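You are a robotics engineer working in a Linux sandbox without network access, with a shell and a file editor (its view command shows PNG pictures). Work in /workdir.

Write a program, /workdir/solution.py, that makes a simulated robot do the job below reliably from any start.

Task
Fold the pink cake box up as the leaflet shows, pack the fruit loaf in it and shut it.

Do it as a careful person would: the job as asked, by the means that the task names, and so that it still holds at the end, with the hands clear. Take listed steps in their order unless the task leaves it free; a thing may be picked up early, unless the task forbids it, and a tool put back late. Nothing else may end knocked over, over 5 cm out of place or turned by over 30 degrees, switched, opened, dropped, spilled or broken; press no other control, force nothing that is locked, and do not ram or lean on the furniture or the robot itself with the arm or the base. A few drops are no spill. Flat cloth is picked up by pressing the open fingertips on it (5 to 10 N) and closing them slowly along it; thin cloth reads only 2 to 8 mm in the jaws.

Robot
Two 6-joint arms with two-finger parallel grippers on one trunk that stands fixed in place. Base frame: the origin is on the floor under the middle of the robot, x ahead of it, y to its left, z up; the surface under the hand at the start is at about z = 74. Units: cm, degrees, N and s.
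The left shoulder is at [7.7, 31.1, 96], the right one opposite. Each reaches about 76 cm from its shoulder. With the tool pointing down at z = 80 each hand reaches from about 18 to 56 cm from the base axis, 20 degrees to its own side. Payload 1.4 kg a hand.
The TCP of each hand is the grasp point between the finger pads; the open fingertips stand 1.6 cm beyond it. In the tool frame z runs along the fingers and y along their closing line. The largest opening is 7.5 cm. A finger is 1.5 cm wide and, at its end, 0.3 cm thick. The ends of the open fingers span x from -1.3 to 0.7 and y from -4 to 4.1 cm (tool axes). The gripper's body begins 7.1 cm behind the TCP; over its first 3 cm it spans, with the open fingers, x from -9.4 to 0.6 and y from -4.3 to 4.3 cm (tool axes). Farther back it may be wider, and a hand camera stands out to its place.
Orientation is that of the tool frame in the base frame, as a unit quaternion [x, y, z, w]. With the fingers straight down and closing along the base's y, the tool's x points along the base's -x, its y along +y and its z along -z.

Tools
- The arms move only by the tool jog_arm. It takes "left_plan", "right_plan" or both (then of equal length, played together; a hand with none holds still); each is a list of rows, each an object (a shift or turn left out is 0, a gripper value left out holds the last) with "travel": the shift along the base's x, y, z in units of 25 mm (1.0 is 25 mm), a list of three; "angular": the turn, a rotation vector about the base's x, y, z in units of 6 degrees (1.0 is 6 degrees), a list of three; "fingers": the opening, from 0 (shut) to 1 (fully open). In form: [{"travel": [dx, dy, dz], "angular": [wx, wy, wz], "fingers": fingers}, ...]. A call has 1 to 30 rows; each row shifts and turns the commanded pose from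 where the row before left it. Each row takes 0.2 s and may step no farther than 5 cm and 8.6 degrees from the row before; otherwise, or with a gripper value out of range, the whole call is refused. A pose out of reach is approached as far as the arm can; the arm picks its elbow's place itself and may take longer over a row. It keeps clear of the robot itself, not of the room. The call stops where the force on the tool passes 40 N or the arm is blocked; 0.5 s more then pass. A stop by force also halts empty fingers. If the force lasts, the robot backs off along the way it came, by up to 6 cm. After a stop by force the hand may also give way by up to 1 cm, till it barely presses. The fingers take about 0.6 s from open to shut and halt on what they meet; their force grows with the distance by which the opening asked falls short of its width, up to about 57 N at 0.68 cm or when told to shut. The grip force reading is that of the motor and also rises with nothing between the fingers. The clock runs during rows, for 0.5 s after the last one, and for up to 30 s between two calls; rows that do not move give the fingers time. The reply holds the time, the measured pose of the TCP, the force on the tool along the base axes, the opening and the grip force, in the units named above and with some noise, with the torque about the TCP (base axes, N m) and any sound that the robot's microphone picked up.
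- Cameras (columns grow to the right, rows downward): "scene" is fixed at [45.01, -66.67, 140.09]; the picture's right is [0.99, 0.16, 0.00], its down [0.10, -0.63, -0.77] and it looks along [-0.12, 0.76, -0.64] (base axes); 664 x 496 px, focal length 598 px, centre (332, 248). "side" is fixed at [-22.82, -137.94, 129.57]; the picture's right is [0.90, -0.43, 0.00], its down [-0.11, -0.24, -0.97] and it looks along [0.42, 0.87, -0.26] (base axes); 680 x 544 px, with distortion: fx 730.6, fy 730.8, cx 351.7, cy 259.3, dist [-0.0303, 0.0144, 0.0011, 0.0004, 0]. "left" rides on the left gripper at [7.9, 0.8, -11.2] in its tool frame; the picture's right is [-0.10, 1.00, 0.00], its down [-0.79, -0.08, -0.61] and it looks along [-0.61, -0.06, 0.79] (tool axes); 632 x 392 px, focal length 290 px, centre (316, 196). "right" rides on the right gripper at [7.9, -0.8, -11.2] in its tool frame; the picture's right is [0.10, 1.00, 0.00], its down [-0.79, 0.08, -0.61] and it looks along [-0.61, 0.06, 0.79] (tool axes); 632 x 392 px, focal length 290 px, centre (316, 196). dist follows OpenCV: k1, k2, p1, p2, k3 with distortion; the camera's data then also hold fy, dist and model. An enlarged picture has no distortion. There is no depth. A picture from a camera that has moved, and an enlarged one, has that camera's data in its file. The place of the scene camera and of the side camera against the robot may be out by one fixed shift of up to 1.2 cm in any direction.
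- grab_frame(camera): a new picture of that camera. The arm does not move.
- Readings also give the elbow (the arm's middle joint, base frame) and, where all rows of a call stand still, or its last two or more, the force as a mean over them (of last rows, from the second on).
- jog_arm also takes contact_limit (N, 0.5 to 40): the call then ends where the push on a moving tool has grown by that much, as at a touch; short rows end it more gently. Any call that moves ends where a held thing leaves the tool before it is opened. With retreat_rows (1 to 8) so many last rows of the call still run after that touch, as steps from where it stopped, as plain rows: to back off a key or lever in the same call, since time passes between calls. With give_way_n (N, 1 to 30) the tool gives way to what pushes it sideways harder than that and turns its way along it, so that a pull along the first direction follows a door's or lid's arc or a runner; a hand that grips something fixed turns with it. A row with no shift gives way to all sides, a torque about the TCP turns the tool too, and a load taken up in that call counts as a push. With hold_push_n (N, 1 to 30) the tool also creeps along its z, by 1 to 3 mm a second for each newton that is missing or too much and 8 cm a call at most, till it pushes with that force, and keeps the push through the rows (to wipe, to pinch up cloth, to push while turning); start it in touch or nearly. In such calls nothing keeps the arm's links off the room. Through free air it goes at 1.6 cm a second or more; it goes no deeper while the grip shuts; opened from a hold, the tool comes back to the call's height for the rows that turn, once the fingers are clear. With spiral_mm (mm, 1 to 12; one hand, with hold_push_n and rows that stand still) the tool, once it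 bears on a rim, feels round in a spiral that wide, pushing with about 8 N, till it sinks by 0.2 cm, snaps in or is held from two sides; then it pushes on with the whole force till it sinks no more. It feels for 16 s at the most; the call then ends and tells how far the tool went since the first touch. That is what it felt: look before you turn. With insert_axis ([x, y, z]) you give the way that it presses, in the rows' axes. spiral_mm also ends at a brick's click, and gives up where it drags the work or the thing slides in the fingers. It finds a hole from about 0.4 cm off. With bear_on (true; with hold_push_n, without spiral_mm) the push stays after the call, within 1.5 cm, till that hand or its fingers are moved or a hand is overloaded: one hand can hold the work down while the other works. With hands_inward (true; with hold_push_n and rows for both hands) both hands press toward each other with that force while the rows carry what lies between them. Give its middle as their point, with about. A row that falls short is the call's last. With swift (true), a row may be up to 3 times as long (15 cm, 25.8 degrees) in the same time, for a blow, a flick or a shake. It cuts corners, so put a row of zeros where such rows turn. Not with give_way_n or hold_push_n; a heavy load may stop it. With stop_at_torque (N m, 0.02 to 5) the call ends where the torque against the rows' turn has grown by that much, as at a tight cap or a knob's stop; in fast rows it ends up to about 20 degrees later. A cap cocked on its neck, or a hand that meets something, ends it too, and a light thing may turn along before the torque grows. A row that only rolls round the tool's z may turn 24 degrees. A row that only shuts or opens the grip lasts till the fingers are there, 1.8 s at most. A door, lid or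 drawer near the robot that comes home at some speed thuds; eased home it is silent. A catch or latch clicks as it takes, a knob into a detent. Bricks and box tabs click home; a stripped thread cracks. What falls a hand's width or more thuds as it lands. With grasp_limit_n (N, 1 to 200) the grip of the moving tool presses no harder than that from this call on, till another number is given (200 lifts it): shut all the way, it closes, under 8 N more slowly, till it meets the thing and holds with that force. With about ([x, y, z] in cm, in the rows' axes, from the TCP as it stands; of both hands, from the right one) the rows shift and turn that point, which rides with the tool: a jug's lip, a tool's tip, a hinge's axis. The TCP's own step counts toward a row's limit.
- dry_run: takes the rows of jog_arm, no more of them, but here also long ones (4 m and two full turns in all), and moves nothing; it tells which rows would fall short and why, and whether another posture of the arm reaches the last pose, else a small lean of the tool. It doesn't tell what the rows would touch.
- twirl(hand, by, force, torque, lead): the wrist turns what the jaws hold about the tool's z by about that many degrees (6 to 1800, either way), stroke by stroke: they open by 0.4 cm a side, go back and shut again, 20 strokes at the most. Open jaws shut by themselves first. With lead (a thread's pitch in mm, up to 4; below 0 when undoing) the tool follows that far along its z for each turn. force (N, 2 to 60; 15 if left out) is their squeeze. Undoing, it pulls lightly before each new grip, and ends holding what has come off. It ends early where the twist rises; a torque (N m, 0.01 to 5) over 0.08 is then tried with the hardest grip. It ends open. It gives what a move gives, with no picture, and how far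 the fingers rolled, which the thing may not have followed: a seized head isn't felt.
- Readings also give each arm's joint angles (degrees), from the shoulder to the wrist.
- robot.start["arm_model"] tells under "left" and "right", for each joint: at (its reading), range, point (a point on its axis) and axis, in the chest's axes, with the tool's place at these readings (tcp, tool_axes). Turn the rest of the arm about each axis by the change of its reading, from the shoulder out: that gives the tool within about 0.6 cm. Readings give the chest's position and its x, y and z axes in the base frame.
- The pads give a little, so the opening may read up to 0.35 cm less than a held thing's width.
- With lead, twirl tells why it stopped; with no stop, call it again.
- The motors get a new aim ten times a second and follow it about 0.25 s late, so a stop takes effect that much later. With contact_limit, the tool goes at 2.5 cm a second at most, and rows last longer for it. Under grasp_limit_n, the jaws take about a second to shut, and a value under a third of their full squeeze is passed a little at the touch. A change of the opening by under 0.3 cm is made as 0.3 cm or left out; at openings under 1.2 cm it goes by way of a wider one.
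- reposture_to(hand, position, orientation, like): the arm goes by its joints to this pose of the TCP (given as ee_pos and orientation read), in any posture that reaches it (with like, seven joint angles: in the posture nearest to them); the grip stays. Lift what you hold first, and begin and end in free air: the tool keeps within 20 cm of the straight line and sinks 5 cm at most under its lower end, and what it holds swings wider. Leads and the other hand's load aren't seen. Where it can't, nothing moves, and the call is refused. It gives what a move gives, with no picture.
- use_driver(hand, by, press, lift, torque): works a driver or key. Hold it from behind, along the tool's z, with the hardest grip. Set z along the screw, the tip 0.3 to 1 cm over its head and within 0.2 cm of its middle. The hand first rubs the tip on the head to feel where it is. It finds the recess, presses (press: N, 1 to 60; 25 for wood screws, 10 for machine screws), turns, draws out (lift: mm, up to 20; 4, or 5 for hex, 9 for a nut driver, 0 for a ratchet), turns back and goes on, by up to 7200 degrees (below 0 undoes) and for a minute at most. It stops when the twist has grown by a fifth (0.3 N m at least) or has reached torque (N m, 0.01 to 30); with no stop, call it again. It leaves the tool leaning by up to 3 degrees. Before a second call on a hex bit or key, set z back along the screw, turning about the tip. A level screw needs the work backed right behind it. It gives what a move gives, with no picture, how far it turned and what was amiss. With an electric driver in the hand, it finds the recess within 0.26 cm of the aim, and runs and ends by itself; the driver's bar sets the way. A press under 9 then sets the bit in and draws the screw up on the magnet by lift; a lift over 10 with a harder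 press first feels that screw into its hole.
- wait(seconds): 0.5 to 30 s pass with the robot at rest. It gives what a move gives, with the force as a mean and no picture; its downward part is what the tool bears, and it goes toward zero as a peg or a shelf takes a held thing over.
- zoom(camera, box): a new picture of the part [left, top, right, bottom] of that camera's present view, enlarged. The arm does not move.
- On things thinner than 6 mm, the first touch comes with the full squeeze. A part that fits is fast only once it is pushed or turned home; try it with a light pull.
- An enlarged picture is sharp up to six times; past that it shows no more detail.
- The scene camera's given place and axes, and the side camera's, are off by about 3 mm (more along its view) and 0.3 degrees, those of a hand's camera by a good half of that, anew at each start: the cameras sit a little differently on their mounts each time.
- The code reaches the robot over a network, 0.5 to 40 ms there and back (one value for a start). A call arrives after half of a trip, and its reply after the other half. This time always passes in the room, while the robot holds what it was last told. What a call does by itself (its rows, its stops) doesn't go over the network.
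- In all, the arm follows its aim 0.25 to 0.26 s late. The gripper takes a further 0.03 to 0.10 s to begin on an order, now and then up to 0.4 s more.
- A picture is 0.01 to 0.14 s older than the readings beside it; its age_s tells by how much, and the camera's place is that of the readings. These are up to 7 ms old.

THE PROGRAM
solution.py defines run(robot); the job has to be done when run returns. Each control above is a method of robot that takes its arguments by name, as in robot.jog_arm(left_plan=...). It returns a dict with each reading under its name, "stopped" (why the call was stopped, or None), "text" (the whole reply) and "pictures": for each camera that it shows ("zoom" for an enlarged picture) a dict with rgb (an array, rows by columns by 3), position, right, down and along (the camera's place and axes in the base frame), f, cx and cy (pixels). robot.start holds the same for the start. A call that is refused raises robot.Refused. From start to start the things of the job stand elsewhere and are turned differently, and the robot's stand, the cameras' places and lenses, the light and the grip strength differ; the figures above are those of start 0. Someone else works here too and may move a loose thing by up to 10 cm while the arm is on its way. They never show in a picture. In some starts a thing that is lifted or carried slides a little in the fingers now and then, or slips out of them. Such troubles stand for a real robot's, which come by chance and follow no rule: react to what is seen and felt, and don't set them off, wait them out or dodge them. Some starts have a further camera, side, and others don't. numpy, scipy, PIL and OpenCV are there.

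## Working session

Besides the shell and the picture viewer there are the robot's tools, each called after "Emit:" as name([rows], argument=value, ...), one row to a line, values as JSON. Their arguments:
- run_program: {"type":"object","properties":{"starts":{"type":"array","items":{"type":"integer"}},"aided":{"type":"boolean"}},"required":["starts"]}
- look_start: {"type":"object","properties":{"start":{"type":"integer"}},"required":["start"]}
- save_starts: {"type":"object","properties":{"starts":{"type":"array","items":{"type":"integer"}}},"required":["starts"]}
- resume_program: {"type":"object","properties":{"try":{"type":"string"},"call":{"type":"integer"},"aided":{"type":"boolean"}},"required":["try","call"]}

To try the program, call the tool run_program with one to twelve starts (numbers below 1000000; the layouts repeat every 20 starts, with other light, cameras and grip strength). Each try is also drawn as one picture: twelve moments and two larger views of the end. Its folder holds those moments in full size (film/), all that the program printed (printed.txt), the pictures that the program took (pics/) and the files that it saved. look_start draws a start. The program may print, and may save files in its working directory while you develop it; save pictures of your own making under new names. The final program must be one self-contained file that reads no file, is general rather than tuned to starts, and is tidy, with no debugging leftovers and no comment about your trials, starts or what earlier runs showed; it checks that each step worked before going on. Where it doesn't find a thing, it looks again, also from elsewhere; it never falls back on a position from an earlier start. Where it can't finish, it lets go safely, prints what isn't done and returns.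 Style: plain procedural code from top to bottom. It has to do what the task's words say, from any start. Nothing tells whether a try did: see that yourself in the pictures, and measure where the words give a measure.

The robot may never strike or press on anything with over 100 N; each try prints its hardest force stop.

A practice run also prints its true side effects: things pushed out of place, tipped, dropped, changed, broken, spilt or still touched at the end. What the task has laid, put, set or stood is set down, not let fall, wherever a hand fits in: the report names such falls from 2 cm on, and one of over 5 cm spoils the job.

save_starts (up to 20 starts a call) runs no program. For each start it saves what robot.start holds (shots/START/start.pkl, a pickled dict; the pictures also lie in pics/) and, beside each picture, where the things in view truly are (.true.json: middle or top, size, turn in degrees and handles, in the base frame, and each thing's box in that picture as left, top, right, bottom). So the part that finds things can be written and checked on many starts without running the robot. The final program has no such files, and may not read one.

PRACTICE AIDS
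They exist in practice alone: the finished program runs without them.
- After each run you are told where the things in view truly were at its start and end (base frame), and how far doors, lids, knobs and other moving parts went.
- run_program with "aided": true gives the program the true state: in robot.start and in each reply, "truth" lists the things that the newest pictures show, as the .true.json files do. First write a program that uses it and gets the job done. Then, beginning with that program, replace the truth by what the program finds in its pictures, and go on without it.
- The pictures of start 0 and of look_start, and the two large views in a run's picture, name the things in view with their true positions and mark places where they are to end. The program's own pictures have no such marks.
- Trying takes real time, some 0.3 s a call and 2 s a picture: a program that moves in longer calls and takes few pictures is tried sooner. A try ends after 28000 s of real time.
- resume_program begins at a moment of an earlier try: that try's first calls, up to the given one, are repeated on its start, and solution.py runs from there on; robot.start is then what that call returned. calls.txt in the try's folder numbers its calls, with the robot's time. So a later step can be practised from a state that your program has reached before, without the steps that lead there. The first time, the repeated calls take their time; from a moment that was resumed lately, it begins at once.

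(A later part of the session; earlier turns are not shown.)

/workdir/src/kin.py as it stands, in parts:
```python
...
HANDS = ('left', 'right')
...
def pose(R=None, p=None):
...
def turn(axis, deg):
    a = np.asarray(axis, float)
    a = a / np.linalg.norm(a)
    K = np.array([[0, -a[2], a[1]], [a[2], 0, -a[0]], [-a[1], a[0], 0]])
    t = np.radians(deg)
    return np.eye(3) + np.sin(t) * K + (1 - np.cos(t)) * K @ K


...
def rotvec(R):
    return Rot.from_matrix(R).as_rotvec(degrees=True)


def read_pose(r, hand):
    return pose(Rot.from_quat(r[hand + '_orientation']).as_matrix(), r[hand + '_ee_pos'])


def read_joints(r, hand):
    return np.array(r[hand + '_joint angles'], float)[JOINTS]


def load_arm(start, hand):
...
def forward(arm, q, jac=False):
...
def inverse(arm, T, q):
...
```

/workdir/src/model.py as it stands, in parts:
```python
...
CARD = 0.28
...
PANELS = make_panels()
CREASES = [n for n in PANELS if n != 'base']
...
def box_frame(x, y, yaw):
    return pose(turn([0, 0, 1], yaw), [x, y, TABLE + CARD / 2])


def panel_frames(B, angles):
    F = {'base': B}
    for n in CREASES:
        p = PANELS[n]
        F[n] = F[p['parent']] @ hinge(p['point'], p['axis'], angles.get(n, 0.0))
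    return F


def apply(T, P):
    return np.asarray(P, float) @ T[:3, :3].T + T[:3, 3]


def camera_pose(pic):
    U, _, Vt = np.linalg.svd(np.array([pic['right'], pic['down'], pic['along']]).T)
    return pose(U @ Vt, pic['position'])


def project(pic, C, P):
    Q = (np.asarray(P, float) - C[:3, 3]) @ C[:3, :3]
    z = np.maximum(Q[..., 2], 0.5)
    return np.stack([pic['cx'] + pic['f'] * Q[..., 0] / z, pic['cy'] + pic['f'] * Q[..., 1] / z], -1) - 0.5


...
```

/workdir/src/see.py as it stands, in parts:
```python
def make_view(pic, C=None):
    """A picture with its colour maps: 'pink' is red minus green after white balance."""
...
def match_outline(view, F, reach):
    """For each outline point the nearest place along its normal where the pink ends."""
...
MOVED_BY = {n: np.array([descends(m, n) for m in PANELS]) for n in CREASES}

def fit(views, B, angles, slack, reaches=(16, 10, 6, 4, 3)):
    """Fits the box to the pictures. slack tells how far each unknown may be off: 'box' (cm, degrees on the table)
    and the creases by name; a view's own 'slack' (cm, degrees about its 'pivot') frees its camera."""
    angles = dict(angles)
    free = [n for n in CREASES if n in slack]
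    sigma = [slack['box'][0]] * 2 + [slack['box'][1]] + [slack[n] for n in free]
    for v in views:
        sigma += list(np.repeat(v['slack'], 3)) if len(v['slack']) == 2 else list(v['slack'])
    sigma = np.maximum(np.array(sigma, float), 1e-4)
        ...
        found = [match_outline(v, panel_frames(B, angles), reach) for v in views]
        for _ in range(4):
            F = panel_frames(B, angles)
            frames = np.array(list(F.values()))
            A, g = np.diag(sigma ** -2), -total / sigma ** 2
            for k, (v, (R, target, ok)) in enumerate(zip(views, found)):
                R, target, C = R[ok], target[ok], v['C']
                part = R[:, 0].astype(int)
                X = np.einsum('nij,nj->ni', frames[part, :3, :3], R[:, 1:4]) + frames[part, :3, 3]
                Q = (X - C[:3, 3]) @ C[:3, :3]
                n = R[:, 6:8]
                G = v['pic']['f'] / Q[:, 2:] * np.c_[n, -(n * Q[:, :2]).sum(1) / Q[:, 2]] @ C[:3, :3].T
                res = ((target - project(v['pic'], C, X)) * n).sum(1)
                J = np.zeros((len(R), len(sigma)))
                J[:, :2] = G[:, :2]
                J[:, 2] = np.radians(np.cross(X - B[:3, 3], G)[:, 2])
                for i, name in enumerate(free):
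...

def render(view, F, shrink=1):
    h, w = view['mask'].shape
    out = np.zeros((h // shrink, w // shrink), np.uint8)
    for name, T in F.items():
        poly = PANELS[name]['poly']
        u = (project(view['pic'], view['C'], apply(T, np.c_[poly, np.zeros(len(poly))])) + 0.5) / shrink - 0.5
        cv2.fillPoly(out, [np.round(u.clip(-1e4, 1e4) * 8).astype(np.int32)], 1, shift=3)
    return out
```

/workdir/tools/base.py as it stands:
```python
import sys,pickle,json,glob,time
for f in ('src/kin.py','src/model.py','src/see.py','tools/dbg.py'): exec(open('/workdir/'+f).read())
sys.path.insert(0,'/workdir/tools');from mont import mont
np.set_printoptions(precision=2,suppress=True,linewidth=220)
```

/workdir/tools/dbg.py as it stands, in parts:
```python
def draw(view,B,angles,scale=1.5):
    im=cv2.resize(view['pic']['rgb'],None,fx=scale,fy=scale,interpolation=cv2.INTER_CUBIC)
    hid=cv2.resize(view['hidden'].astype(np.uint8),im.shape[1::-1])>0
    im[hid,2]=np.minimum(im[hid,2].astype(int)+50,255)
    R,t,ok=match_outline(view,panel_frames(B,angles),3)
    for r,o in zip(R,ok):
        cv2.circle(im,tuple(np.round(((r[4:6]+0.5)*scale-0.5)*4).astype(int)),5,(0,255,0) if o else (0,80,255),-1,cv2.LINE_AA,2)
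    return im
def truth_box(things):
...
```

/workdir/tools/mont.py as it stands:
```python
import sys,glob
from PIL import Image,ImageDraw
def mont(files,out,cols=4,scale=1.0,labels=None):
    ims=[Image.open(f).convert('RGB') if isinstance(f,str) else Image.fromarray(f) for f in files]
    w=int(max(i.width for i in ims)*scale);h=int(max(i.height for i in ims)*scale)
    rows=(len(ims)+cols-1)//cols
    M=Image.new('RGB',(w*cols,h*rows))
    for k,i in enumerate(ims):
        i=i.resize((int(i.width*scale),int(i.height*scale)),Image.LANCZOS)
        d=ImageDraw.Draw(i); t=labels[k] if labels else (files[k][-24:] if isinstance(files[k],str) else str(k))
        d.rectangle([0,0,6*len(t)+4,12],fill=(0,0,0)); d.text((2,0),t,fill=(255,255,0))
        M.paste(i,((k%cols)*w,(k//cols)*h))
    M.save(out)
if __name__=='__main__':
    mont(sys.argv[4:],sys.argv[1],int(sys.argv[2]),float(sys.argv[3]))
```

```bash
cd /workdir; cat > /tmp/a.py <<'E'
exec(open('tools/base.py').read())
st,log=pickle.load(open('runs/005_start7/exp1.pkl','rb'))
arm=load_arm(st,'right')
D=[];W=[]
for i,(h,T,r) in enumerate(log[:77]):
    if h!='right':continue
    M=read_pose(r,h);q=read_joints(r,h)
    qc,e=inverse(arm,T,q); qm,_=inverse(arm,M,q)
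    F,J,pts=forward(arm,q,True)
    tau=J.T@np.r_[np.array(r['right_force'])*0.573,r['right_torque']]
    D.append(np.r_[qm-qc,tau]); W.append(np.r_[r['right_force'],r['right_torque']])
    if i in(2,3,4):print(r.get('right_mean force'),r['right_force'],r['right_torque'])
D=np.array(D)
for j in range(6):
    p=np.polyfit(D[:,j],D[:,6+j],1); print(j,p,'res',np.std(D[:,6+j]-np.polyval(p,D[:,j])).round(3),'range',D[:,j].min().round(2),D[:,j].max().round(2),D[:,6+j].min().round(2),D[:,6+j].max().round(2))
X=np.c_[D[:,:6],np.ones(len(D))]
c=np.linalg.lstsq(X,D[:,6:],rcond=None)[0];print(c.T,(D[:,6:]-X@c).std(0))
print(D[::2,[1,2,3,7,8,9]])
E
python3 /tmp/a.py
```

```text
[-4.3, -1.95, -0.97] [-5.0, -1.0, -0.2] [0.0, 0.05, 0.04]
[-4.18, -2.17, -0.73] [-5.2, -2.2, -0.7] [-0.02, 0.01, 0.01]
[-4.18, -2.37, -0.5] [-4.5, -3.1, -1.2] [0.0, 0.06, 0.0]
0 [ 0.59 -0.07] res 0.218 range -0.51 0.51 -0.64 0.75
1 [-0.18  0.16] res 0.504 range -1.64 2.15 -0.81 1.18
2 [ 1.29 -0.12] res 0.484 range -1.44 1.67 -2.19 2.13
3 [-0.5   0.02] res 0.877 range -1.14 1.48 -1.49 1.51
4 [-0.64 -0.31] res 0.131 range -0.54 -0.33 -0.35 0.33
5 [0.11 0.04] res 0.094 range -1.09 0.72 -0.27 0.25
[[ 0.27 -0.05  0.13  0.07 -0.12  0.15 -0.07]
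 [-0.06  0.07  0.57 -0.01  1.26 -0.04  0.59]
 [ 0.18 -0.4   0.97 -0.06  1.26 -0.21  0.67]
 [ 0.07 -0.44  0.53  0.03  0.3  -0.08  0.23]
 [-0.07  0.02 -0.01 -0.05  0.05 -0.14  0.  ]
 [-0.03  0.04 -0.04  0.02 -0.    0.13  0.  ]] [0.18 0.19 0.29 0.18 0.09 0.03]
[[-1.01  1.31  1.32  0.83  2.13  1.51]
 [-1.02  1.01  1.11  0.67  1.89  1.33]
 [-1.32  1.04  0.9   0.11  1.38  1.26]
 [-1.44  1.42  0.4   0.49  1.87  1.47]
 [-1.51  1.49 -0.11  0.6   1.72  1.26]
 [-1.64  1.67 -0.52  0.7   1.99  1.43]
 [-1.37  1.36 -0.89  0.79  1.96  1.33]
 [-0.94  0.32 -0.78  0.32  1.21  0.92]
 [-0.01 -1.18 -0.27 -0.77 -1.04 -0.52]
 [ 0.89 -1.    0.24 -0.22 -0.96 -0.77]
 [ 1.85 -1.    0.77 -0.26 -1.43 -1.14]
 [ 1.87 -1.06  1.16 -0.65 -1.95 -1.38]
 [ 1.98 -1.03  1.18 -0.78 -2.19 -1.49]
 [ 2.04 -1.23  1.32 -0.12 -1.62 -1.43]
 [ 1.73 -0.66  0.95 -0.1  -1.5  -1.31]
 [ 1.11  0.2   0.7   0.21 -0.31 -0.41]
 [ 0.62  0.98  0.42  0.65  0.68  0.19]
 [ 0.14  0.88  0.32  0.5   1.14  0.77]
 [-0.45  0.87 -0.07  0.76  1.85  1.23]
 [-0.42  0.62 -0.01  0.55  1.08  0.63]
 [ 0.07 -0.16  0.18 -0.43 -0.77 -0.42]
 [ 0.76 -1.17  0.6  -0.6  -1.2  -0.71]
 [ 1.26 -0.89  0.78 -0.48 -1.29 -0.83]
 [ 1.8  -0.98  1.1  -0.47 -1.54 -1.07]
 [ 2.15 -1.4   1.43 -0.53 -1.84 -1.31]
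 [ 2.   -0.99  1.16 -0.37 -1.73 -1.26]
 [ 2.06 -0.56  0.63 -0.32 -1.1  -0.77]
 [ 1.9   0.22 -0.36  0.38 -0.4  -0.72]
 [ 1.96  0.94 -1.14  0.38 -0.21 -0.54]
 [ 1.81  1.12 -1.06  0.77  0.46 -0.2 ]
 [ 1.93  0.82 -0.98  1.18  0.87 -0.1 ]
 [ 1.82  0.41 -0.46  0.78  0.47 -0.16]
 [ 1.53 -0.34  0.42  0.1  -0.59 -0.59]
 [ 1.16 -0.99  1.19 -0.48 -1.4  -0.92]
 [ 0.88 -0.84  1.22 -0.3  -1.25 -0.89]
 [ 0.67 -1.44  1.46 -0.7  -1.43 -0.79]
 [ 0.29 -1.11  1.36 -0.81 -1.12 -0.41]
 [ 0.01 -1.07  1.35 -0.26 -1.02 -0.74]]
```

```bash
cd /workdir; cat > /tmp/a.py <<'E'
exec(open('tools/base.py').read())
for h in HANDS:
    ims=[];out=[]
    for s in range(20):
        d=pickle.load(open(f'shots/{s}/start.pkl','rb'))
        p=d['pictures'][h]; M=read_pose(d,h); K=np.linalg.inv(M)@camera_pose(p)
        g=cv2.GaussianBlur(p['rgb'].astype(np.float32).max(2),(0,0),0.7)
        ims.append(g)
        tips=[]
        for x0,x1 in((215,265),(370,420)):
            sub=g[125:200,x0:x1]<62
            n,lab,st,_=cv2.connectedComponentsWithStats(sub.astype(np.uint8))
            k=1+np.argmax(st[1:,4]); ys,xs=np.nonzero(lab==k); y=ys.min()
            tips+=[x0+xs[ys<=y+3].mean(),125+y]
        if s<5: print(h,s,K[:3,3],rotvec(K[:3,:3]),p['f'],p['rgb'].shape,d[h+'_width'],np.array(tips))
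        out.append(np.r_[K[:3,3],rotvec(K[:3,:3]),tips,p['f']])
    print(np.median(out,0),np.std(out,0))
    cv2.imwrite(f'v/mean_{h}.png',np.clip(np.mean(ims,0)*1.6,0,255))
E
python3 /tmp/a.py
```

```text
left 0 [  7.92   0.77 -11.3 ] [-28.4  -31.27  91.72] 289.5 (392, 632, 3) 7.49 [239.35 160.   394.48 147.  ]
left 1 [  7.9    0.71 -11.25] [-28.44 -31.47  91.75] 289.5 (392, 632, 3) 7.5 [236.21 165.   389.48 153.  ]
left 2 [  7.94   0.84 -11.29] [-28.46 -31.45  91.85] 289.5 (392, 632, 3) 7.49 [242.52 167.   397.81 153.  ]
left 3 [  7.83   0.83 -11.33] [-28.27 -31.29  91.89] 289.5 (392, 632, 3) 7.49 [239.77 166.   394.23 153.  ]
left 4 [  7.86   0.8  -11.29] [-28.35 -31.32  91.84] 289.5 (392, 632, 3) 7.5 [236.61 162.   394.68 148.  ]
[  7.91   0.77 -11.29 -28.44 -31.37  91.8  239.15 163.5  394.27 150.   289.5 ] [0.04 0.04 0.02 0.08 0.08 0.06 2.17 2.2  2.49 2.33 0.  ]
right 0 [  7.87  -0.75 -11.09] [-30.45 -27.79  81.05] 289.5 (392, 632, 3) 7.49 [237.52 150.   390.75 163.  ]
right 1 [  7.92  -0.73 -11.09] [-30.45 -27.86  81.17] 289.5 (392, 632, 3) 7.5 [242.45 151.   392.15 165.  ]
right 2 [  7.88  -0.77 -11.12] [-30.57 -27.77  81.15] 289.5 (392, 632, 3) 7.49 [232.93 149.   389.5  163.  ]
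right 3 [  7.92  -0.76 -11.06] [-30.38 -27.68  81.25] 289.5 (392, 632, 3) 7.49 [237.27 147.   393.17 161.  ]
right 4 [  7.93  -0.81 -11.07] [-30.44 -27.67  81.04] 289.5 (392, 632, 3) 7.5 [238.67 148.   396.65 163.  ]
[  7.91  -0.76 -11.09 -30.53 -27.72  81.12 237.6  149.   392.21 163.   289.5 ] [0.03 0.02 0.02 0.09 0.06 0.07 2.12 2.02 2.21 1.69 0.  ][ WARN:0@0.427] global loadsave.cpp:1063 imwrite_ Unsupported depth image for selected encoder is fallbacked to CV_8U.
```

```bash
cd /workdir; cat > /tmp/a.py <<'E'
exec(open('tools/base.py').read())
def tip_pixels(rgb,guess):
    g=cv2.GaussianBlur(rgb.astype(np.float32).max(2),(0,0),0.6)
    out=[]
    for u,v in guess:
        x0,y0=int(u)-14,int(v)-12
        sub=cv2.resize(g[y0:y0+34,x0:x0+28],None,fx=4,fy=4,interpolation=cv2.INTER_CUBIC)
        lo=np.percentile(sub[-24:],15); hi=np.median(sub[:24])
        n,lab,st,_=cv2.connectedComponentsWithStats((sub<(lo+hi)/2).astype(np.uint8))
        k=1+np.argmax(st[1:,4]); ys,xs=np.nonzero(lab==k); y=np.sort(ys)[6]
        out.append([x0+(xs[ys<=y+12].mean()+0.5)/4-0.5,y0+(y+0.5)/4-0.5,hi-lo])
    return np.array(out)
for h,gs in (('left',[(239,163),(394,150)]),('right',[(237,149),(392,163)])):
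    P=[]
    for s in range(20):
        d=pickle.load(open(f'shots/{s}/start.pkl','rb'))
        p=d['pictures'][h]; M=read_pose(d,h); K=np.linalg.inv(M)@camera_pose(p)
        t=tip_pixels(p['rgb'],gs)
        ray=np.c_[(t[:,0]+.5-p['cx'])/p['f'],(t[:,1]+.5-p['cy'])/p['f'],[1,1]]@K[:3,:3].T
        P.append(np.r_[(K[:3,3]+ray*((1.55-K[2,3])/ray[:,2:]))[:,:2].ravel(),t[:,2]])
    P=np.array(P);print(h,P.mean(0),P.std(0),P[:,4:].min(), np.std(P[:,0]-P[:,2]))
E
python3 /tmp/a.py
```

```text
left [  0.55  -3.9    0.56   3.98 136.16 117.37] [ 0.14  0.12  0.14  0.14 22.36 18.4 ] 63.89552688598633 0.022131326062367656
right [  0.71  -3.9    0.69   3.85 113.34 133.03] [ 0.11  0.1   0.11  0.11 22.86 19.72] 78.21685791015625 0.03285483188529144
```

```bash
cd /workdir; python3 - <<'E'
s=open('src/see.py').read()
a=s.index('def fit(');b=s.index('def render(')
s=s[:a]+s[b:]
open('src/see.py','w').write(s)
E
cat > src/est.py <<'E'


# ---------------------------------------------------------------- one estimate of box, creases, arm errors and cameras

S = {}
ANGLE_AT = {n: 3 + i for i, n in enumerate(CREASES)}
ERROR_AT = {'left': slice(17, 38), 'right': slice(38, 59)}
CAMERA_AT = {'left': slice(59, 65), 'right': slice(65, 71), 'scene': slice(71, 77), 'side': slice(77, 83)}
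TIP_CORNERS = np.array([[0.62, -3.91, 1.55], [0.62, 3.91, 1.55]])


def start_estimate():
    arm = [1.5, 1.5, 1.5, 2.5, 2.5, 2.0] + [0.8] * 3 + [0.7] * 3 + [0.5] * 3 + [0.4] * 6
    sigma = [30, 30, 180] + [0.2] * 14 + arm * 2 + ([0.13] * 3 + [0.2] * 3) * 2 + ([0.8] * 3 + [0.35] * 3) * 2
    S['x'] = np.zeros(len(sigma))
    S['P'] = np.diag(np.square(sigma))


def loosen(box=(0, 0), **creases):
    """Lets the estimate allow for what a push may have done: the box by (cm, degrees), creases by degrees."""
    d = np.zeros(len(S['x']))
    d[:3] = box[0], box[0], box[1]
    for name, s in creases.items():
        d[ANGLE_AT[name]] = s
    S['P'] = S['P'] + np.diag(d ** 2)


def expect(spread, **creases):
    """Sets the creases to the angles that they should have now."""
    for name, a in creases.items():
        i = ANGLE_AT[name]
        S['x'][i] = a
        S['P'][i, :] = S['P'][:, i] = 0
        S['P'][i, i] = spread ** 2


def box(x=None):
    return box_frame(*(S['x'] if x is None else x)[:3])


def frames(x=None):
    x = S['x'] if x is None else x
    return panel_frames(box(x), dict(zip(CREASES, x[3:17])))


def angle(name):
    return S['x'][ANGLE_AT[name]]


def error_basis(hand, q):
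    """How the arm's unknown joint offsets, sag and mounting shift and turn the tool from where it is read."""
    _, J, _ = forward(S['arm'][hand], q, True)
    return np.hstack([J, (J * J[2] * 1.9)[:, 1:4], np.eye(6), J * (q - [35, 30, 95, 50, 90, 0]) / 57])


def nudged(T, e):
    return pose(Rot.from_rotvec(e[3:], degrees=True).as_matrix() @ T[:3, :3], T[:3, 3] + e[:3])


def tool(hand):
    """Where the hand truly is."""
    r = S['reading']
    return nudged(read_pose(r, hand), error_basis(hand, read_joints(r, hand)) @ S['x'][ERROR_AT[hand]])


def place_camera(view, x):
    """Sets the view's camera pose from the estimate; returns its pivot and how the estimate moves it."""
    name, C = view['name'], camera_pose(view['pic'])
    D = np.zeros((6, len(x)))
    if name in HANDS:
        M = view['read']
        D[:, ERROR_AT[name]] = view['basis']
        D[:3, CAMERA_AT[name]][:, :3] = D[3:, CAMERA_AT[name]][:, 3:] = M[:3, :3]
    else:
        M = C
        D[:, CAMERA_AT[name]] = np.eye(6)
    T = nudged(M, D @ x + view['jitter'])
    view['C'] = T @ np.linalg.inv(M) @ C
    return T[:3, 3], D


def view_of(name, pic):
    view = make_view(pic)
    view.update(name=name, jitter=np.zeros(6))
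    if name in HANDS:
        view.update(read=read_pose(S['reading'], name), basis=error_basis(name, read_joints(S['reading'], name)))
    solid = cv2.morphologyEx((view['dark'] & ~view['mask']).astype(np.uint8), cv2.MORPH_OPEN, np.ones((11, 11), np.uint8))
    view['hidden'] = cv2.dilate(solid, np.ones((9, 9), np.uint8)) > 0
    place_camera(view, S['x'])
    return view


def observe(H, residual, noise):
    K = S['P'] @ H.T @ np.linalg.inv(H @ S['P'] @ H.T + noise ** 2 * np.eye(len(H)))
    S['x'] = S['x'] + K @ residual
    S['P'] = S['P'] - K @ H @ S['P']


def calibrate_mount(hand, pic):
    """Finds how the camera sits on the hand from where it shows the two open fingertips."""
    K = np.linalg.inv(read_pose(S['reading'], hand)) @ camera_pose(pic)
    g = cv2.GaussianBlur(pic['rgb'].astype(np.float32).max(2), (0, 0), 0.6)
    for corner, nominal in zip(TIP_CORNERS, project(pic, K, TIP_CORNERS)):
        x0, y0 = int(nominal[0]) - 14, int(nominal[1]) - 12
        sub = cv2.resize(g[y0:y0 + 34, x0:x0 + 28], None, fx=4, fy=4, interpolation=cv2.INTER_CUBIC)
        low, high = np.percentile(sub[-24:], 15), np.median(sub[:24])
        count, label, stats, _ = cv2.connectedComponentsWithStats((sub < (low + high) / 2).astype(np.uint8))
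        if high - low < 35 or count < 2:
            continue
        ys, xs = np.nonzero(label == 1 + np.argmax(stats[1:, 4]))
        top = np.sort(ys)[min(6, len(ys) - 1)]
        seen = np.array([x0 + (xs[ys <= top + 12].mean() + 0.5) / 4 - 0.5, y0 + (top + 0.5) / 4 - 0.5])
        if np.linalg.norm(seen - nominal) < 10:
            H = np.zeros((2, len(S['x'])))
            H[:, CAMERA_AT[hand]] = np.array([(project(pic, nudged(np.eye(4), 0.01 * e) @ K, corner) - nominal) / 0.01
                                              for e in np.eye(6)]).T
            observe(H, seen - nominal - H @ S['x'], 0.6)


def fit(views, x, reaches):
    """Fits the estimate, from x on, to the outlines in the views. Returns it with its covariance."""
    n = len(x)
    x = x.copy()
    jitter = np.concatenate([np.repeat((0.05, 0.12) if v['name'] in HANDS else (0.01, 0.01), 3) for v in views])
    prior = np.diag(np.r_[np.zeros(n), jitter ** -2.0])
    prior[:n, :n] = np.linalg.inv(S['P'])
    for v in views:
        v['jitter'] = np.zeros(6)
        place_camera(v, x)
    for reach in reaches:
        found = [match_outline(v, frames(x), reach) for v in views]
        for _ in range(3):
            F = frames(x)
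            stack = np.array(list(F.values()))
            A, g = prior.copy(), prior @ np.concatenate([S['x'] - x] + [-v['jitter'] for v in views])
            for k, (v, (R, target, ok)) in enumerate(zip(views, found)):
                pivot, D = place_camera(v, x)
                R, target, C = R[ok], target[ok], v['C']
                part, normal = R[:, 0].astype(int), R[:, 6:8]
                X = np.einsum('nij,nj->ni', stack[part, :3, :3], R[:, 1:4]) + stack[part, :3, 3]
                Q = (X - C[:3, 3]) @ C[:3, :3]
                G = v['pic']['f'] / Q[:, 2:] * np.c_[normal, -(normal * Q[:, :2]).sum(1) / Q[:, 2]] @ C[:3, :3].T
                miss = ((target - project(v['pic'], C, X)) * normal).sum(1)
                J = np.zeros((len(R), len(A)))
                J[:, n + 6 * k:n + 6 * k + 6] = twist = -np.c_[G, np.radians(np.cross(X - pivot, G))]
                J[:, :n] = twist @ D
                J[:, :3] = np.c_[G[:, :2], np.radians(np.cross(X - F['base'][:3, 3], G)[:, 2])]
                for name, i in ANGLE_AT.items():
                    T, p = F[name], PANELS[name]
                    J[:, i] = MOVED_BY[name][part] * np.radians(np.cross(X - apply(T, p['point']), G) @ (T[:3, :3] @ p['axis']))
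                noise = np.hypot(0.05 * v['pic']['f'] / Q[:, 2], 0.6) + 0.4 * (reach - 3)
                w = 0.25 / (np.hypot(0.05 * v['pic']['f'] / Q[:, 2], 0.6) * noise) / (1 + (miss / noise / 1.5) ** 2) ** 2
                A += J.T @ (w[:, None] * J)
                g += J.T @ (w * miss)
            step = np.linalg.solve(A, g)
            x += step[:n]
            for v, s in zip(views, step[n:].reshape(-1, 6)):
                v['jitter'] += s
                place_camera(v, x)
    return x, np.linalg.inv(A)[:n, :n]


def grab(name, around=None, radius=17):
    """A view from a hand camera, or from a fixed camera enlarged around a point."""
    robot = S['robot']
    if name in HANDS or around is None:
        return view_of(name, robot.grab_frame(camera=name)['pictures'][name])
    pic = robot.start['pictures'][name]
    C = camera_pose(pic)
    u, v = project(pic, C, around)
    rows, cols = pic['rgb'].shape[:2]
    h = min(radius * pic['f'] / np.linalg.norm(around - C[:3, 3]), rows / 2)
    w = h * cols / rows
    u, v = np.clip(u, w, cols - w), np.clip(v, h, rows - h)
    return view_of(name, robot.zoom(camera=name, box=[float(a) for a in (u - w, v - h, u + w, v + h)])['pictures']['zoom'])


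def look(*names, reaches=(12, 8, 5, 3, 3), radius=17):
    views = [grab(n, box()[:3, 3], radius) for n in names]
    S['x'], S['P'] = fit(views, S['x'], reaches)
    return views
E
cat > src/move.py <<'E'


# ---------------------------------------------------------------- moving the arms

TIP = np.array([0.0, 0.0, 1.6])


class Failed(Exception):
    """A step can't be done."""


def start_motion(robot):
    r = robot.start
    S.update(robot=robot, reading=r, arm={h: load_arm(r, h) for h in HANDS}, width={h: r[h + '_width'] for h in HANDS},
             lag={h: np.array([[0.45, 1.6, 1.1, 1.1, 0.45, 0.6], [-0.45, -1.9, -1.3, -1.3, -0.45, -0.6]]) for h in HANDS},
             command={}, goal={}, aim={}, way={}, run={})
    for h in HANDS:
        take_over(h)


def joints(hand):
    return inverse(S['arm'][hand], read_pose(S['reading'], hand), read_joints(S['reading'], hand))[0]


def take_over(hand):
    """Starts the hand's command afresh from where it stands."""
    S['command'][hand], S['goal'][hand] = joints(hand), joints(hand)
    S['aim'][hand], S['way'][hand], S['run'][hand] = tool(hand), np.zeros(6), np.zeros(6)


def solve(hand, T, q):
    """The joint readings at which the hand truly has this pose, or None."""
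    arm = S['arm'][hand]
    for _ in range(3):
        last = q
        q, miss = inverse(arm, nudged(T, -error_basis(hand, q) @ S['x'][ERROR_AT[hand]]), q)
        if np.abs(q - last).max() < 1:
            break
    room = np.minimum(q - arm['range'][:, 0], arm['range'][:, 1] - q)
    return q if miss < 0.01 and (room > [3, 3, 8, 3, 3, 3]).all() else None


def between(A, B, t):
    return pose(Rot.from_rotvec(t * rotvec(B[:3, :3] @ A[:3, :3].T), degrees=True).as_matrix() @ A[:3, :3],
                A[:3, 3] + t * (B[:3, 3] - A[:3, 3]))


def send(commands, widths, **options):
    """Plays joint commands ({hand: list}) and finger openings ({hand: list}) as rows."""
    rows = {h: [] for h in commands}
    last = {h: forward(S['arm'][h], S['command'][h]) for h in commands}
    for i in range(len(next(iter(commands.values())))):
        steps = {}
        for h in commands:
            T = forward(S['arm'][h], commands[h][i])
            steps[h], last[h] = (T[:3, 3] - last[h][:3, 3], rotvec(T[:3, :3] @ last[h][:3, :3].T)), T
        n = int(max(max(np.linalg.norm(d) / 4.8, np.linalg.norm(w) / 8.4) for d, w in steps.values())) + 1
        for h, (d, w) in steps.items():
            row = {'travel': (d / n / 2.5).tolist(), 'angular': (w / n / 6).tolist()}
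            if h in widths:
                row['fingers'] = float(np.clip(widths[h][i] / 7.5, 0, 1))
            rows[h] += [row] * n
    for at in range(0, len(next(iter(rows.values()))), 30):
        r = S['reading'] = S['robot'].jog_arm(**{h + '_plan': rows[h][at:at + 30] for h in rows}, **options)
        trouble = r['stopped'] or next((k + ': ' + str(r[k]) for k in r if 'out of reach' in k), None)
        if trouble:
            for h in commands:
                take_over(h)
            raise Failed(trouble)
    for h in commands:
        S['command'][h] = commands[h][-1]
        S['width'][h] = widths[h][-1] if h in widths else S['width'][h]


def follow(goals, widths=None, free=False, rest=1, **options):
    """Leads the arms through joint goals, each command ahead of its goal by the joint's friction."""
    commands, widths = {}, {h: list(w) + [w[-1]] * rest for h, w in (widths or {}).items()}
    for h, path in goals.items():
        commands[h], c = [], S['command'][h]
        for q in path:
            d = q - S['goal'][h]
            way = np.where(np.abs(d) > 0.01, np.sign(d), S['way'][h])
            c = np.where(way == S['way'][h], c + d, q + np.where(way > 0, *S['lag'][h]))
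            S['run'][h] = np.where(way == S['way'][h], S['run'][h], 0) + np.abs(d)
            S['goal'][h], S['way'][h] = q, way
            commands[h].append(c)
        commands[h] += [c] * rest
    send(commands, widths, **options)
    for h in goals if free else ():
        lead = S['command'][h] - joints(h)
        for j in np.nonzero(S['run'][h] > 1.5)[0]:
            lag = S['lag'][h][int(S['way'][h][j] < 0)]
            lag[j] += 0.4 * np.clip(lead[j] - lag[j], -1, 1)


def move(paths, speed=12.0, width=None, **options):
    """Moves the hands together along straight lines through true poses ({hand: pose or list})."""
    paths = {h: [S['aim'][h]] + (p if isinstance(p, list) else [p]) for h, p in paths.items()}
    goals, widths = {h: [] for h in paths}, {h: [] for h in width or {}}
    opening = {h: [S['width'][h]] + list(np.broadcast_to(w, len(paths[h]) - 1)) for h, w in (width or {}).items()}
    for k in range(len(next(iter(paths.values()))) - 1):
        far = max(max(np.linalg.norm(p[k + 1][:3, 3] - p[k][:3, 3]) / (0.2 * speed),
                      np.linalg.norm(rotvec(p[k + 1][:3, :3] @ p[k][:3, :3].T)) / min(7.0, 1.2 * speed)) for p in paths.values())
        n = int(far - 1e-3) + 1
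        for h, p in paths.items():
            for t in np.arange(1, n + 1) / n:
                q = solve(h, between(p[k], p[k + 1], t), goals[h][-1] if goals[h] else S['goal'][h])
                if q is None:
                    raise Failed('the %s hand does not reach %s' % (h, p[k + 1][:3, 3].round(1)))
                goals[h].append(q)
                if h in widths:
                    widths[h].append(opening[h][k] + t * (opening[h][k + 1] - opening[h][k]))
    for h, p in paths.items():
        S['aim'][h] = p[-1]
    follow(goals, widths, **options)


def settle(*hands, within=0.1):
    """Corrects free hands till they are where they are meant to be."""
    for _ in range(3):
        commands = {}
        for h in hands:
            T, A = tool(h), S['aim'][h]
            if np.linalg.norm(apply(T, TIP) - apply(A, TIP)) > within or np.linalg.norm(rotvec(T[:3, :3] @ A[:3, :3].T)) > 1.2:
                q = solve(h, A, S['goal'][h])
                if q is None:
                    continue
                miss = q - joints(h)
                way = np.where(np.abs(miss) > 0.08, np.sign(miss), S['way'][h])
                c = np.where(way == S['way'][h], S['command'][h] + miss, q + np.where(way > 0, *S['lag'][h]))
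                S['goal'][h], S['way'][h], S['run'][h] = q, way, np.zeros(6)
                commands[h] = [c] * 2
        if not commands:
            return
        send(commands, {})


def grip(rest=3, **widths):
    options = {k: widths.pop(k) for k in list(widths) if k not in HANDS}
    send({h: [S['command'][h]] * rest for h in widths}, {h: [w] * rest for h, w in widths.items()}, **options)


def hand_at(point, facing, lean=0.0, toward=0.0, ref=TIP, frame=None):
    """The tool pose, in the box's frame, with its point ref at the given point (z from the table), its camera side
    turned to the azimuth facing, and its body leaning by lean degrees to the azimuth toward."""
    R = turn([-np.sin(np.radians(toward)), np.cos(np.radians(toward)), 0], lean) @ turn([0, 0, 1], facing) @ np.diag([1.0, -1, -1])
    return (box() if frame is None else frame) @ pose(R, np.asarray(point, float) - [0, 0, CARD / 2] - R @ ref)


def raised(T, dz):
    return pose(p=[0, 0, dz]) @ T


def tip(hand, ref=TIP):
    """Where a point of the hand is, in the box's frame with z from the table."""
    return apply(np.linalg.inv(box()) @ tool(hand), ref) + [0, 0, CARD / 2]
E
cat > src/dev.py <<'E'


# ---- dev helpers
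import pickle, time
np.set_printoptions(precision=2, suppress=True, linewidth=200)
NAMES={'front wall':'front','wall top':'top','inner wall':'inner','back wall':'back','lid':'lid','lid flap':'flap','right side':'sideR','left side':'sideL','right lid wing':'wingR','left lid wing':'wingL','right front ear':'fearR','left front ear':'fearL','right back ear':'bearR','left back ear':'bearL'}
def true_angles(r=None):
    r=r or S['reading']
    return {NAMES[t['name'][14:]]:t['now'] for t in r.get('truth',[]) if t['name'][14:] in NAMES}
def true_box(r=None):
    r=r or S['reading']
    for t in r.get('truth',[]):
        if t['name']=='pink cake box': return t
def say(tag,*hands):
    r=S['reading']; b=true_box()
    s='%s t%.0f '%(tag,r['clock'])+' '.join('%s %.0f'%(k,v) for k,v in sorted(true_angles().items()) if abs(v)>0.7)
    if b: s+=' | box %s %s tilt %s'%(b['centre'],b['yaw'],b['tilt'])
    for h in hands:
        A=S['aim'][h];T=tool(h)
        s+=' | %s tip %s off %s rot %.1f F %s w %.2f'%(h[0],tip(h),(apply(T,TIP)-apply(A,TIP))@box()[:3,:3],np.linalg.norm(rotvec(T[:3,:3]@A[:3,:3].T)),np.array(r[h+'_force'])@box()[:3,:3],r[h+'_width'])
    print(s)
SN=[0]
def snap(tag,*names,radius=15):
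    for n in names:
        v=grab(n,box()[:3,3]+[0,0,3],radius); keep(tag+'_'+n,v)
def keep(tag,v,overlay=False):
    SN[0]+=1
    im=draw(v,box(),dict(zip(CREASES,S['x'][3:17])),1) if overlay else v['pic']['rgb']
    cv2.imwrite('s%02d_%s.jpg'%(SN[0],tag),im[:,:,::-1])
def dump(name='state.pkl'):
    pickle.dump({k:v for k,v in S.items() if k!='robot'},open(name,'wb'))
def begin(robot):
    start_estimate(); start_motion(robot)
    for h in HANDS: calibrate_mount(h,robot.start['pictures'][h])
    B=truth_box(robot.start['truth']); S['x'][:3]=B[0,3],B[1,3],np.degrees(np.arctan2(B[1,0],B[0,0]))
    S['P'][:3,:3]=np.diag([0.05,0.05,0.1])**2
    vs=[view_of(h,robot.start['pictures'][h]) for h in HANDS]
    S['x'],S['P']=fit(vs,S['x'],(40,30,20,12,8,5,3,3))
    for h in HANDS: S['aim'][h]=tool(h)
E
cat > mk.sh <<'E'
#!/bin/bash
cd /workdir; cat src/kin.py src/model.py src/see.py src/est.py src/move.py src/dev.py tools/dbg.py "$@" > solution.py; python3 -m py_compile solution.py
E
chmod +x mk.sh
cat > tools/base.py <<'E'
import sys,pickle,json,glob,time
for f in ('src/kin.py','src/model.py','src/see.py','src/est.py','src/move.py','src/dev.py','tools/dbg.py'): exec(open('/workdir/'+f).read())
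sys.path.insert(0,'/workdir/tools');from mont import mont
E
cat > src/exp2.py <<'E'
def run(robot):
    import contextlib
    with open('log.txt','w') as f, contextlib.redirect_stdout(f):
        try: main(robot)
        except Exception:
            import traceback; print(traceback.format_exc())
def main(robot):
    begin(robot)
    move({'left':hand_at([-9,-3,14],-100),'right':hand_at([12,-3,14],-80)},free=True); say('a',*HANDS)
    for v in look('left','right','scene',reaches=(25,15,8,5,3,3)): keep('a',v,True)
    say('a',*HANDS); settle(*HANDS); say('a',*HANDS)
    move({'left':hand_at([-3,0,5],-90,15,180),'right':hand_at([14.5,0,6],-90,12,0)},free=True,width={'left':0,'right':0}); say('b',*HANDS)
    for v in look('left','right'): keep('b',v,True)
    settle(*HANDS); say('b',*HANDS)
    move({'left':hand_at([-3,0,1],-90,15,180),'right':hand_at([14.5,0,1],-90,12,0)},speed=5,free=True); say('c',*HANDS)
    settle(*HANDS); say('c',*HANDS)
    for z in (0.5,0.2,-0.1,-0.5,-1,-1.5,-2):
        move({'left':hand_at([-3,0,z],-90,15,180)},speed=2); say('L%.1f'%z,'left')
    for z in (0.6,0.3,0.1,-0.1,-0.3):
        move({'right':hand_at([14.5,0,z],-90,12,0)},speed=2); say('R%.1f'%z,'right')
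    snap('down','right','side')
    for x in (13.8,13.3,12.8,12.3,11.8):
        move({'right':hand_at([x,0,-0.1],-90,12,0)},speed=2); say('Rx%.1f'%x,'right')
    snap('in','right','side')
    for a in (5,10,15,20,30,45,60,75,90):
        r=4.2 if a<50 else 4
        move({'right':hand_at([7.65+r*np.cos(np.radians(a)),0,-0.1+r*np.sin(np.radians(a))],-90,12,0)},speed=2); say('Ra%d'%a,'right')
        if a in (20,60,90): snap('a%d'%a,'right','side')
    move({'right':hand_at([14,0,4],-90,12,0)},speed=4); say('back','right')
    for i in range(3):
        S['reading']=robot.wait(seconds=5); say('wait')
    print(S['lag'])
E
./mk.sh src/exp2.py
```

```text
(no output)
```

Emit:
run_program(starts=[17], aided=true)

```text
start 17: the program ran to its end; ended at 63 s after 57 calls; force stops 0; side effects: cake box is still touched; picture: runs/006_start17/film.png
truly, at the start (base frame, cm): pink cake box middle [37.4, 1.9, 74.1], turned -100.0 degrees; fruit loaf middle [40.1, -21.6, 75.5], turned -105.0 degrees; pink cake box inside top [37.5, 1.9, 74.3], turned -100.0 degrees; pink cake box right side middle [35.6, -8.2, 74.1], turned to -0.0 degrees (shut 90.0, open 0.0); pink cake box right back ear middle [43.2, -9.6, 74.1], turned to 0.0 degrees (shut 90.0, open 0.0); pink cake box right front ear middle [27.9, -6.8, 74.1], turned to -0.0 degrees (shut 90.0, open 0.0); pink cake box right lid wing middle [50.9, -9.6, 74.1], turned to 0.0 degrees (shut 90.0, open 0.0); cake box leaflet middle [65.9, 44.6, 87.3], turned -92.0 degrees; pink cake box back wall middle [45.1, 0.5, 74.1], turned to -0.0 degrees (shut 90.0, open 0.0); pink cake box front wall middle [29.7, 3.3, 74.1], turned to -0.0 degrees (shut 90.0, open 0.0); pink cake box lid middle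 [52.3, -0.7, 74.1], turned to -0.0 degrees (shut 90.0, open 0.0); pink cake box wall top middle [26.7, 3.8, 74.1], turned to -0.0 degrees (shut 90.0, open 0.0); pink cake box inner wall middle [23.8, 4.4, 74.1], turned to -0.0 degrees (shut 90.0, open 0.0); pink cake box lid flap middle [59.0, -1.9, 74.1], turned to -0.0 degrees (shut 90.0, open 0.0); pink cake box left front ear middle [31.6, 13.4, 74.1], turned to -0.0 degrees (shut 90.0, open 0.0); pink cake box left side middle [39.2, 12.1, 74.1], turned to -0.0 degrees (shut 90.0, open 0.0)
truly, at the end (base frame, cm): pink cake box middle [37.4, 1.9, 74.1], turned -100.0 degrees; fruit loaf middle [40.1, -21.6, 75.5], turned -105.0 degrees; pink cake box inside top [37.6, 1.8, 74.3], turned -100.0 degrees; pink cake box right side middle [35.5, -8.3, 74.2], turned to 0.1 degrees (shut 90.0, open 0.0); pink cake box left side middle [39.2, 12.0, 74.1], turned to 0.0 degrees (shut 90.0, open 0.0); pink cake box front wall middle [29.7, 3.3, 74.1], turned to -0.0 degrees (shut 90.0, open 0.0); pink cake box back wall middle [45.1, 0.5, 74.1], turned to 0.0 degrees (shut 90.0, open 0.0); pink cake box right front ear middle [27.9, -6.9, 74.2], turned to -0.0 degrees (shut 90.0, open 0.0); pink cake box right back ear middle [43.2, -9.7, 74.2], turned to 0.0 degrees (shut 90.0, open 0.0); pink cake box left front ear middle [31.6, 13.4, 74.2], turned to -0.0 degrees (shut 90.0, open 0.0); pink cake box left back ear middle [46.9, 10.6, 74.1], turned to 0.0 degrees (shut 90.0, open 0.0); pink cake box wall top middle [26.7, 3.8, 74.2], turned to -0.0 degrees (shut 90.0, open 0.0); pink cake box inner wall middle [23.8, 4.3, 74.2], turned to -0.0 degrees (shut 90.0, open 0.0); pink cake box lid middle [52.3, -0.8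, 74.2], turned to -0.0 degrees (shut 90.0, open 0.0); pink cake box left lid wing middle [54.1, 8.0, 74.2], turned to 0.0 degrees (shut 90.0, open 0.0); pink cake box right lid wing middle [50.9, -9.7, 74.2], turned to -0.0 degrees (shut 90.0, open 0.0)
truly, parts that move: pink cake box right side turns from 90 (shut) to 0 (open) degrees: -0 at the start, -0 to 0.1 on the way, 0.1 at the end; pink cake box right back ear turns from 90 (shut) to 0 (open) degrees: 0 at the start, 0 to 0 on the way, 0 at the end; pink cake box right front ear turns from 90 (shut) to 0 (open) degrees: -0 at the start, -0 to -0 on the way, -0 at the end; pink cake box right lid wing turns from 90 (shut) to 0 (open) degrees: 0 at the start, 0 to 0 on the way, -0 at the end; pink cake box back wall turns from 90 (shut) to 0 (open) degrees: -0 at the start, -0 to -0 on the way, 0 at the end; pink cake box front wall turns from 90 (shut) to 0 (open) degrees: -0 at the start, -0 to -0 on the way, -0 at the end; pink cake box lid turns from 90 (shut) to 0 (open) degrees: -0 at the start, -0 to -0 on the way, -0 at the end; pink cake box wall top turns from 90 (shut) to 0 (open) degrees: -0 at the start, -0 to -0 on the way, -0 at the end
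```

```bash
cd /workdir; d=$(ls -d runs/* | tail -1); cat $d/log.txt; python3 tools/mont.py v/a.png 4 0.75 $d/s*.jpg
```

```text
a t4  | box [37.4, 1.9, 74.1] -100.0 tilt 0 | l tip [-9.06 -3.07 13.74] off [-0.06 -0.07 -0.26] rot 0.5 F [-2.52 -5.83 -0.9 ] w 7.50 | r tip [11.86 -3.08 13.72] off [-0.14 -0.08 -0.28] rot 0.8 F [ 3.65 -3.92 -0.6 ] w 7.50
a t4  | box [37.4, 1.9, 74.1] -100.0 tilt 0 | l tip [-8.82 -2.26 13.89] off [ 0.17  0.74 -0.11] rot 1.8 F [-2.51 -5.83 -0.9 ] w 7.50 | r tip [11.94 -3.84 13.41] off [-0.07 -0.85 -0.59] rot 0.6 F [ 3.65 -3.92 -0.6 ] w 7.50
a t8  | box [37.4, 1.9, 74.1] -100.0 tilt 0 | l tip [-9.08 -3.12 13.94] off [-0.09 -0.11 -0.06] rot 0.3 F [1.65 6.09 0.4 ] w 7.50 | r tip [12.08 -3.01 13.99] off [ 0.07 -0.02 -0.01] rot 0.3 F [ 3.56 -4.54 -1.8 ] w 7.50
b t9  | box [37.4, 1.9, 74.1] -100.0 tilt 0 | l tip [-3.37 -0.21  4.56] off [-0.37 -0.21 -0.44] rot 0.8 F [1.31 0.03 1.7 ] w 0.00 | r tip [14.97 -0.12  5.79] off [ 0.47 -0.12 -0.21] rot 1.4 F [-0.69 -0.12  1.7 ] w 0.00
b t12  | box [37.4, 1.9, 74.1] -100.0 tilt 0 | l tip [-3.11 -0.25  4.9 ] off [-0.11 -0.25 -0.1 ] rot 0.4 F [ 1.4   5.23 -2.1 ] w 0.00 | r tip [14.55 -0.14  5.91] off [ 0.05 -0.14 -0.09] rot 0.2 F [-0.59  1.01  1.3 ] w 0.00
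c t14  | box [37.4, 1.9, 74.1] -100.0 tilt 0 | l tip [-3.03 -0.15  0.88] off [-0.03 -0.15 -0.12] rot 0.4 F [ 1.17 -0.3   2.  ] w 0.00 | r tip [14.63 -0.31  0.71] off [ 0.13 -0.31 -0.29] rot 0.4 F [-0.78  0.37  1.7 ] w 0.00
c t17  | box [37.4, 1.9, 74.1] -100.0 tilt 0 | l tip [-2.72  0.29  1.17] off [0.28 0.29 0.17] rot 0.5 F [-1.7  -4.67  1.3 ] w 0.00 | r tip [14.63 -0.26  0.75] off [ 0.13 -0.26 -0.25] rot 0.3 F [-0.72 -0.53  2.8 ] w 0.00
L0.5 t18  | box [37.4, 1.9, 74.1] -100.0 tilt 0 | l tip [-2.87 -0.08  0.4 ] off [ 0.13 -0.08 -0.1 ] rot 0.4 F [-0.35  0.24  2.7 ] w 0.00
L0.2 t19  | box [37.4, 1.9, 74.2] -100.0 tilt 0 | l tip [-2.88 -0.08  0.25] off [ 0.12 -0.08  0.05] rot 0.5 F [-0.21 -0.55  3.1 ] w 0.00
L-0.1 t20  | box [37.4, 1.9, 74.1] -100.0 tilt 0 | l tip [-2.86 -0.1   0.21] off [ 0.14 -0.1   0.31] rot 0.5 F [-0.9  -0.67  4.8 ] w 0.00
L-0.5 t20  | box [37.4, 1.9, 74.1] -100.0 tilt 0 | l tip [-2.86 -0.12  0.16] off [ 0.14 -0.12  0.66] rot 0.5 F [-1.34 -1.05  7.1 ] w 0.00
L-1.0 t22  | box [37.4, 1.9, 74.1] -100.0 tilt 0 | l tip [-2.88 -0.11  0.12] off [ 0.12 -0.11  1.12] rot 0.5 F [-1.35 -2.68  9.4 ] w 0.00
L-1.5 t23  | box [37.4, 1.9, 74.1] -100.0 tilt 0 | l tip [-2.85 -0.13  0.1 ] off [ 0.15 -0.13  1.6 ] rot 0.5 F [-2.09 -1.39 13.  ] w 0.00
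L-2.0 t24  | box [37.4, 1.9, 74.1] -100.0 tilt 0 | l tip [-2.84 -0.13  0.07] off [ 0.16 -0.13  2.07] rot 0.4 F [-2.25 -3.35 14.6 ] w 0.00
R0.6 t25  | box [37.4, 1.9, 74.1] -100.0 tilt 0 | r tip [14.67 -0.18  0.32] off [ 0.17 -0.18 -0.28] rot 0.3 F [-0.58 -0.71  2.4 ] w 0.00
R0.3 t26  | box [37.4, 1.9, 74.1] -100.0 tilt 0 | r tip [14.63 -0.19  0.1 ] off [ 0.13 -0.19 -0.2 ] rot 0.3 F [-0.42  0.64  1.4 ] w 0.00
R0.1 t27  | box [37.4, 1.9, 74.1] -100.0 tilt 0 | r tip [14.63 -0.16 -0.02] off [ 0.13 -0.16 -0.12] rot 0.3 F [-0.82 -0.55  4.8 ] w 0.00
R-0.1 t28  | box [37.4, 1.9, 74.1] -100.0 tilt 0 | r tip [14.64 -0.17 -0.03] off [ 0.14 -0.17  0.07] rot 0.3 F [-0.15 -0.84  6.2 ] w 0.00
R-0.3 t28  | box [37.4, 1.9, 74.1] -100.0 tilt 0 | r tip [14.63 -0.17 -0.03] off [ 0.13 -0.17  0.27] rot 0.4 F [ 0.95 -1.35  8.4 ] w 0.00
Rx13.8 t30  | box [37.4, 1.9, 74.1] -100.0 tilt 0 | r tip [14.45 -0.28 -0.02] off [ 0.65 -0.28  0.08] rot 1.3 F [ 5.11 -3.56  4.5 ] w 0.00
Rx13.3 t31  | box [37.4, 1.9, 74.1] -100.0 tilt 0 | r tip [14.42 -0.29 -0.01] off [ 1.12 -0.29  0.09] rot 2.3 F [ 6.31 -4.05  5.  ] w 0.00
Rx12.8 t32  | box [37.4, 1.9, 74.1] -100.0 tilt 0 | r tip [14.34 -0.3  -0.01] off [ 1.54 -0.3   0.09] rot 3.1 F [ 6.27 -3.25  4.8 ] w 0.00
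Rx12.3 t33  | box [37.4, 1.9, 74.1] -100.0 tilt 0 | r tip [14.05 -0.31  0.01] off [ 1.75 -0.31  0.11] rot 3.8 F [ 5.82 -3.02  5.4 ] w 0.00
Rx11.8 t34  | box [37.4, 1.9, 74.1] -100.0 tilt 0 | r tip [13.84 -0.28  0.  ] off [ 2.04 -0.28  0.1 ] rot 4.2 F [ 8.09 -2.62  5.8 ] w 0.00
Ra5 t35  | box [37.4, 1.9, 74.1] -100.0 tilt 0 | r tip [13.   -0.19  0.24] off [ 1.16 -0.19 -0.03] rot 2.6 F [ 0.05  1.43 -2.1 ] w 0.00
Ra10 t36  | box [37.4, 1.9, 74.1] -100.0 tilt 0 | r tip [12.45 -0.06  0.77] off [ 0.67 -0.06  0.14] rot 1.9 F [ 1.81  0.12 -2.3 ] w 0.00
Ra15 t37  | box [37.4, 1.9, 74.1] -100.0 tilt 0 | r tip [12.25  0.18  1.01] off [0.55 0.18 0.02] rot 1.7 F [ 1.38  0.25 -3.4 ] w 0.00
Ra20 t38  | box [37.4, 1.9, 74.1] -100.0 tilt 0 | r tip [11.92  0.46  1.38] off [0.32 0.46 0.05] rot 1.7 F [ 1.55 -0.13 -2.8 ] w 0.00
Ra30 t39  | box [37.4, 1.9, 74.1] -100.0 tilt 0 | r tip [11.53  0.4   1.98] off [ 0.24  0.4  -0.02] rot 1.6 F [ 0.72  0.53 -2.6 ] w 0.00
Ra45 t40  | box [37.4, 1.9, 74.1] -100.0 tilt 0 | r tip [10.92  0.52  2.79] off [ 0.3   0.52 -0.08] rot 1.5 F [ 1.1  0.1 -3.1] w 0.00
Ra60 t42  | box [37.4, 1.9, 74.1] -100.0 tilt 0 | r tip [9.88 0.55 3.36] off [ 0.23  0.55 -0.01] rot 1.4 F [ 3.96 -3.96  0.3 ] w 0.00
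Ra75 t43  | box [37.4, 1.9, 74.1] -100.0 tilt 0 | r tip [8.97 0.46 3.71] off [ 0.28  0.46 -0.05] rot 1.3 F [ 3.96 -2.85  0.5 ] w 0.00
Ra90 t44  | box [37.4, 1.9, 74.1] -100.0 tilt 0 | r tip [7.88 0.38 3.88] off [ 0.23  0.38 -0.02] rot 1.1 F [ 4.89 -4.61  1.  ] w 0.00
back t47  | box [37.4, 1.9, 74.1] -100.0 tilt 0 | r tip [14.01  0.06  4.07] off [0.01 0.06 0.07] rot 0.4 F [-3.26  2.87 -1.  ] w 0.00
wait t52  | box [37.4, 1.9, 74.1] -100.0 tilt 0
wait t58  | box [37.4, 1.9, 74.1] -100.0 tilt 0
wait t63  | box [37.4, 1.9, 74.1] -100.0 tilt 0
{'left': array([[ 0.38,  1.36,  0.95,  1.1 ,  0.45,  0.81],
       [-0.45, -1.9 , -1.57, -1.32, -0.92, -0.6 ]]), 'right': array([[ 0.36,  1.14,  0.91,  1.1 ,  0.45,  0.78],
       [-0.41, -1.9 , -1.16, -1.47, -0.75, -0.6 ]])}
```

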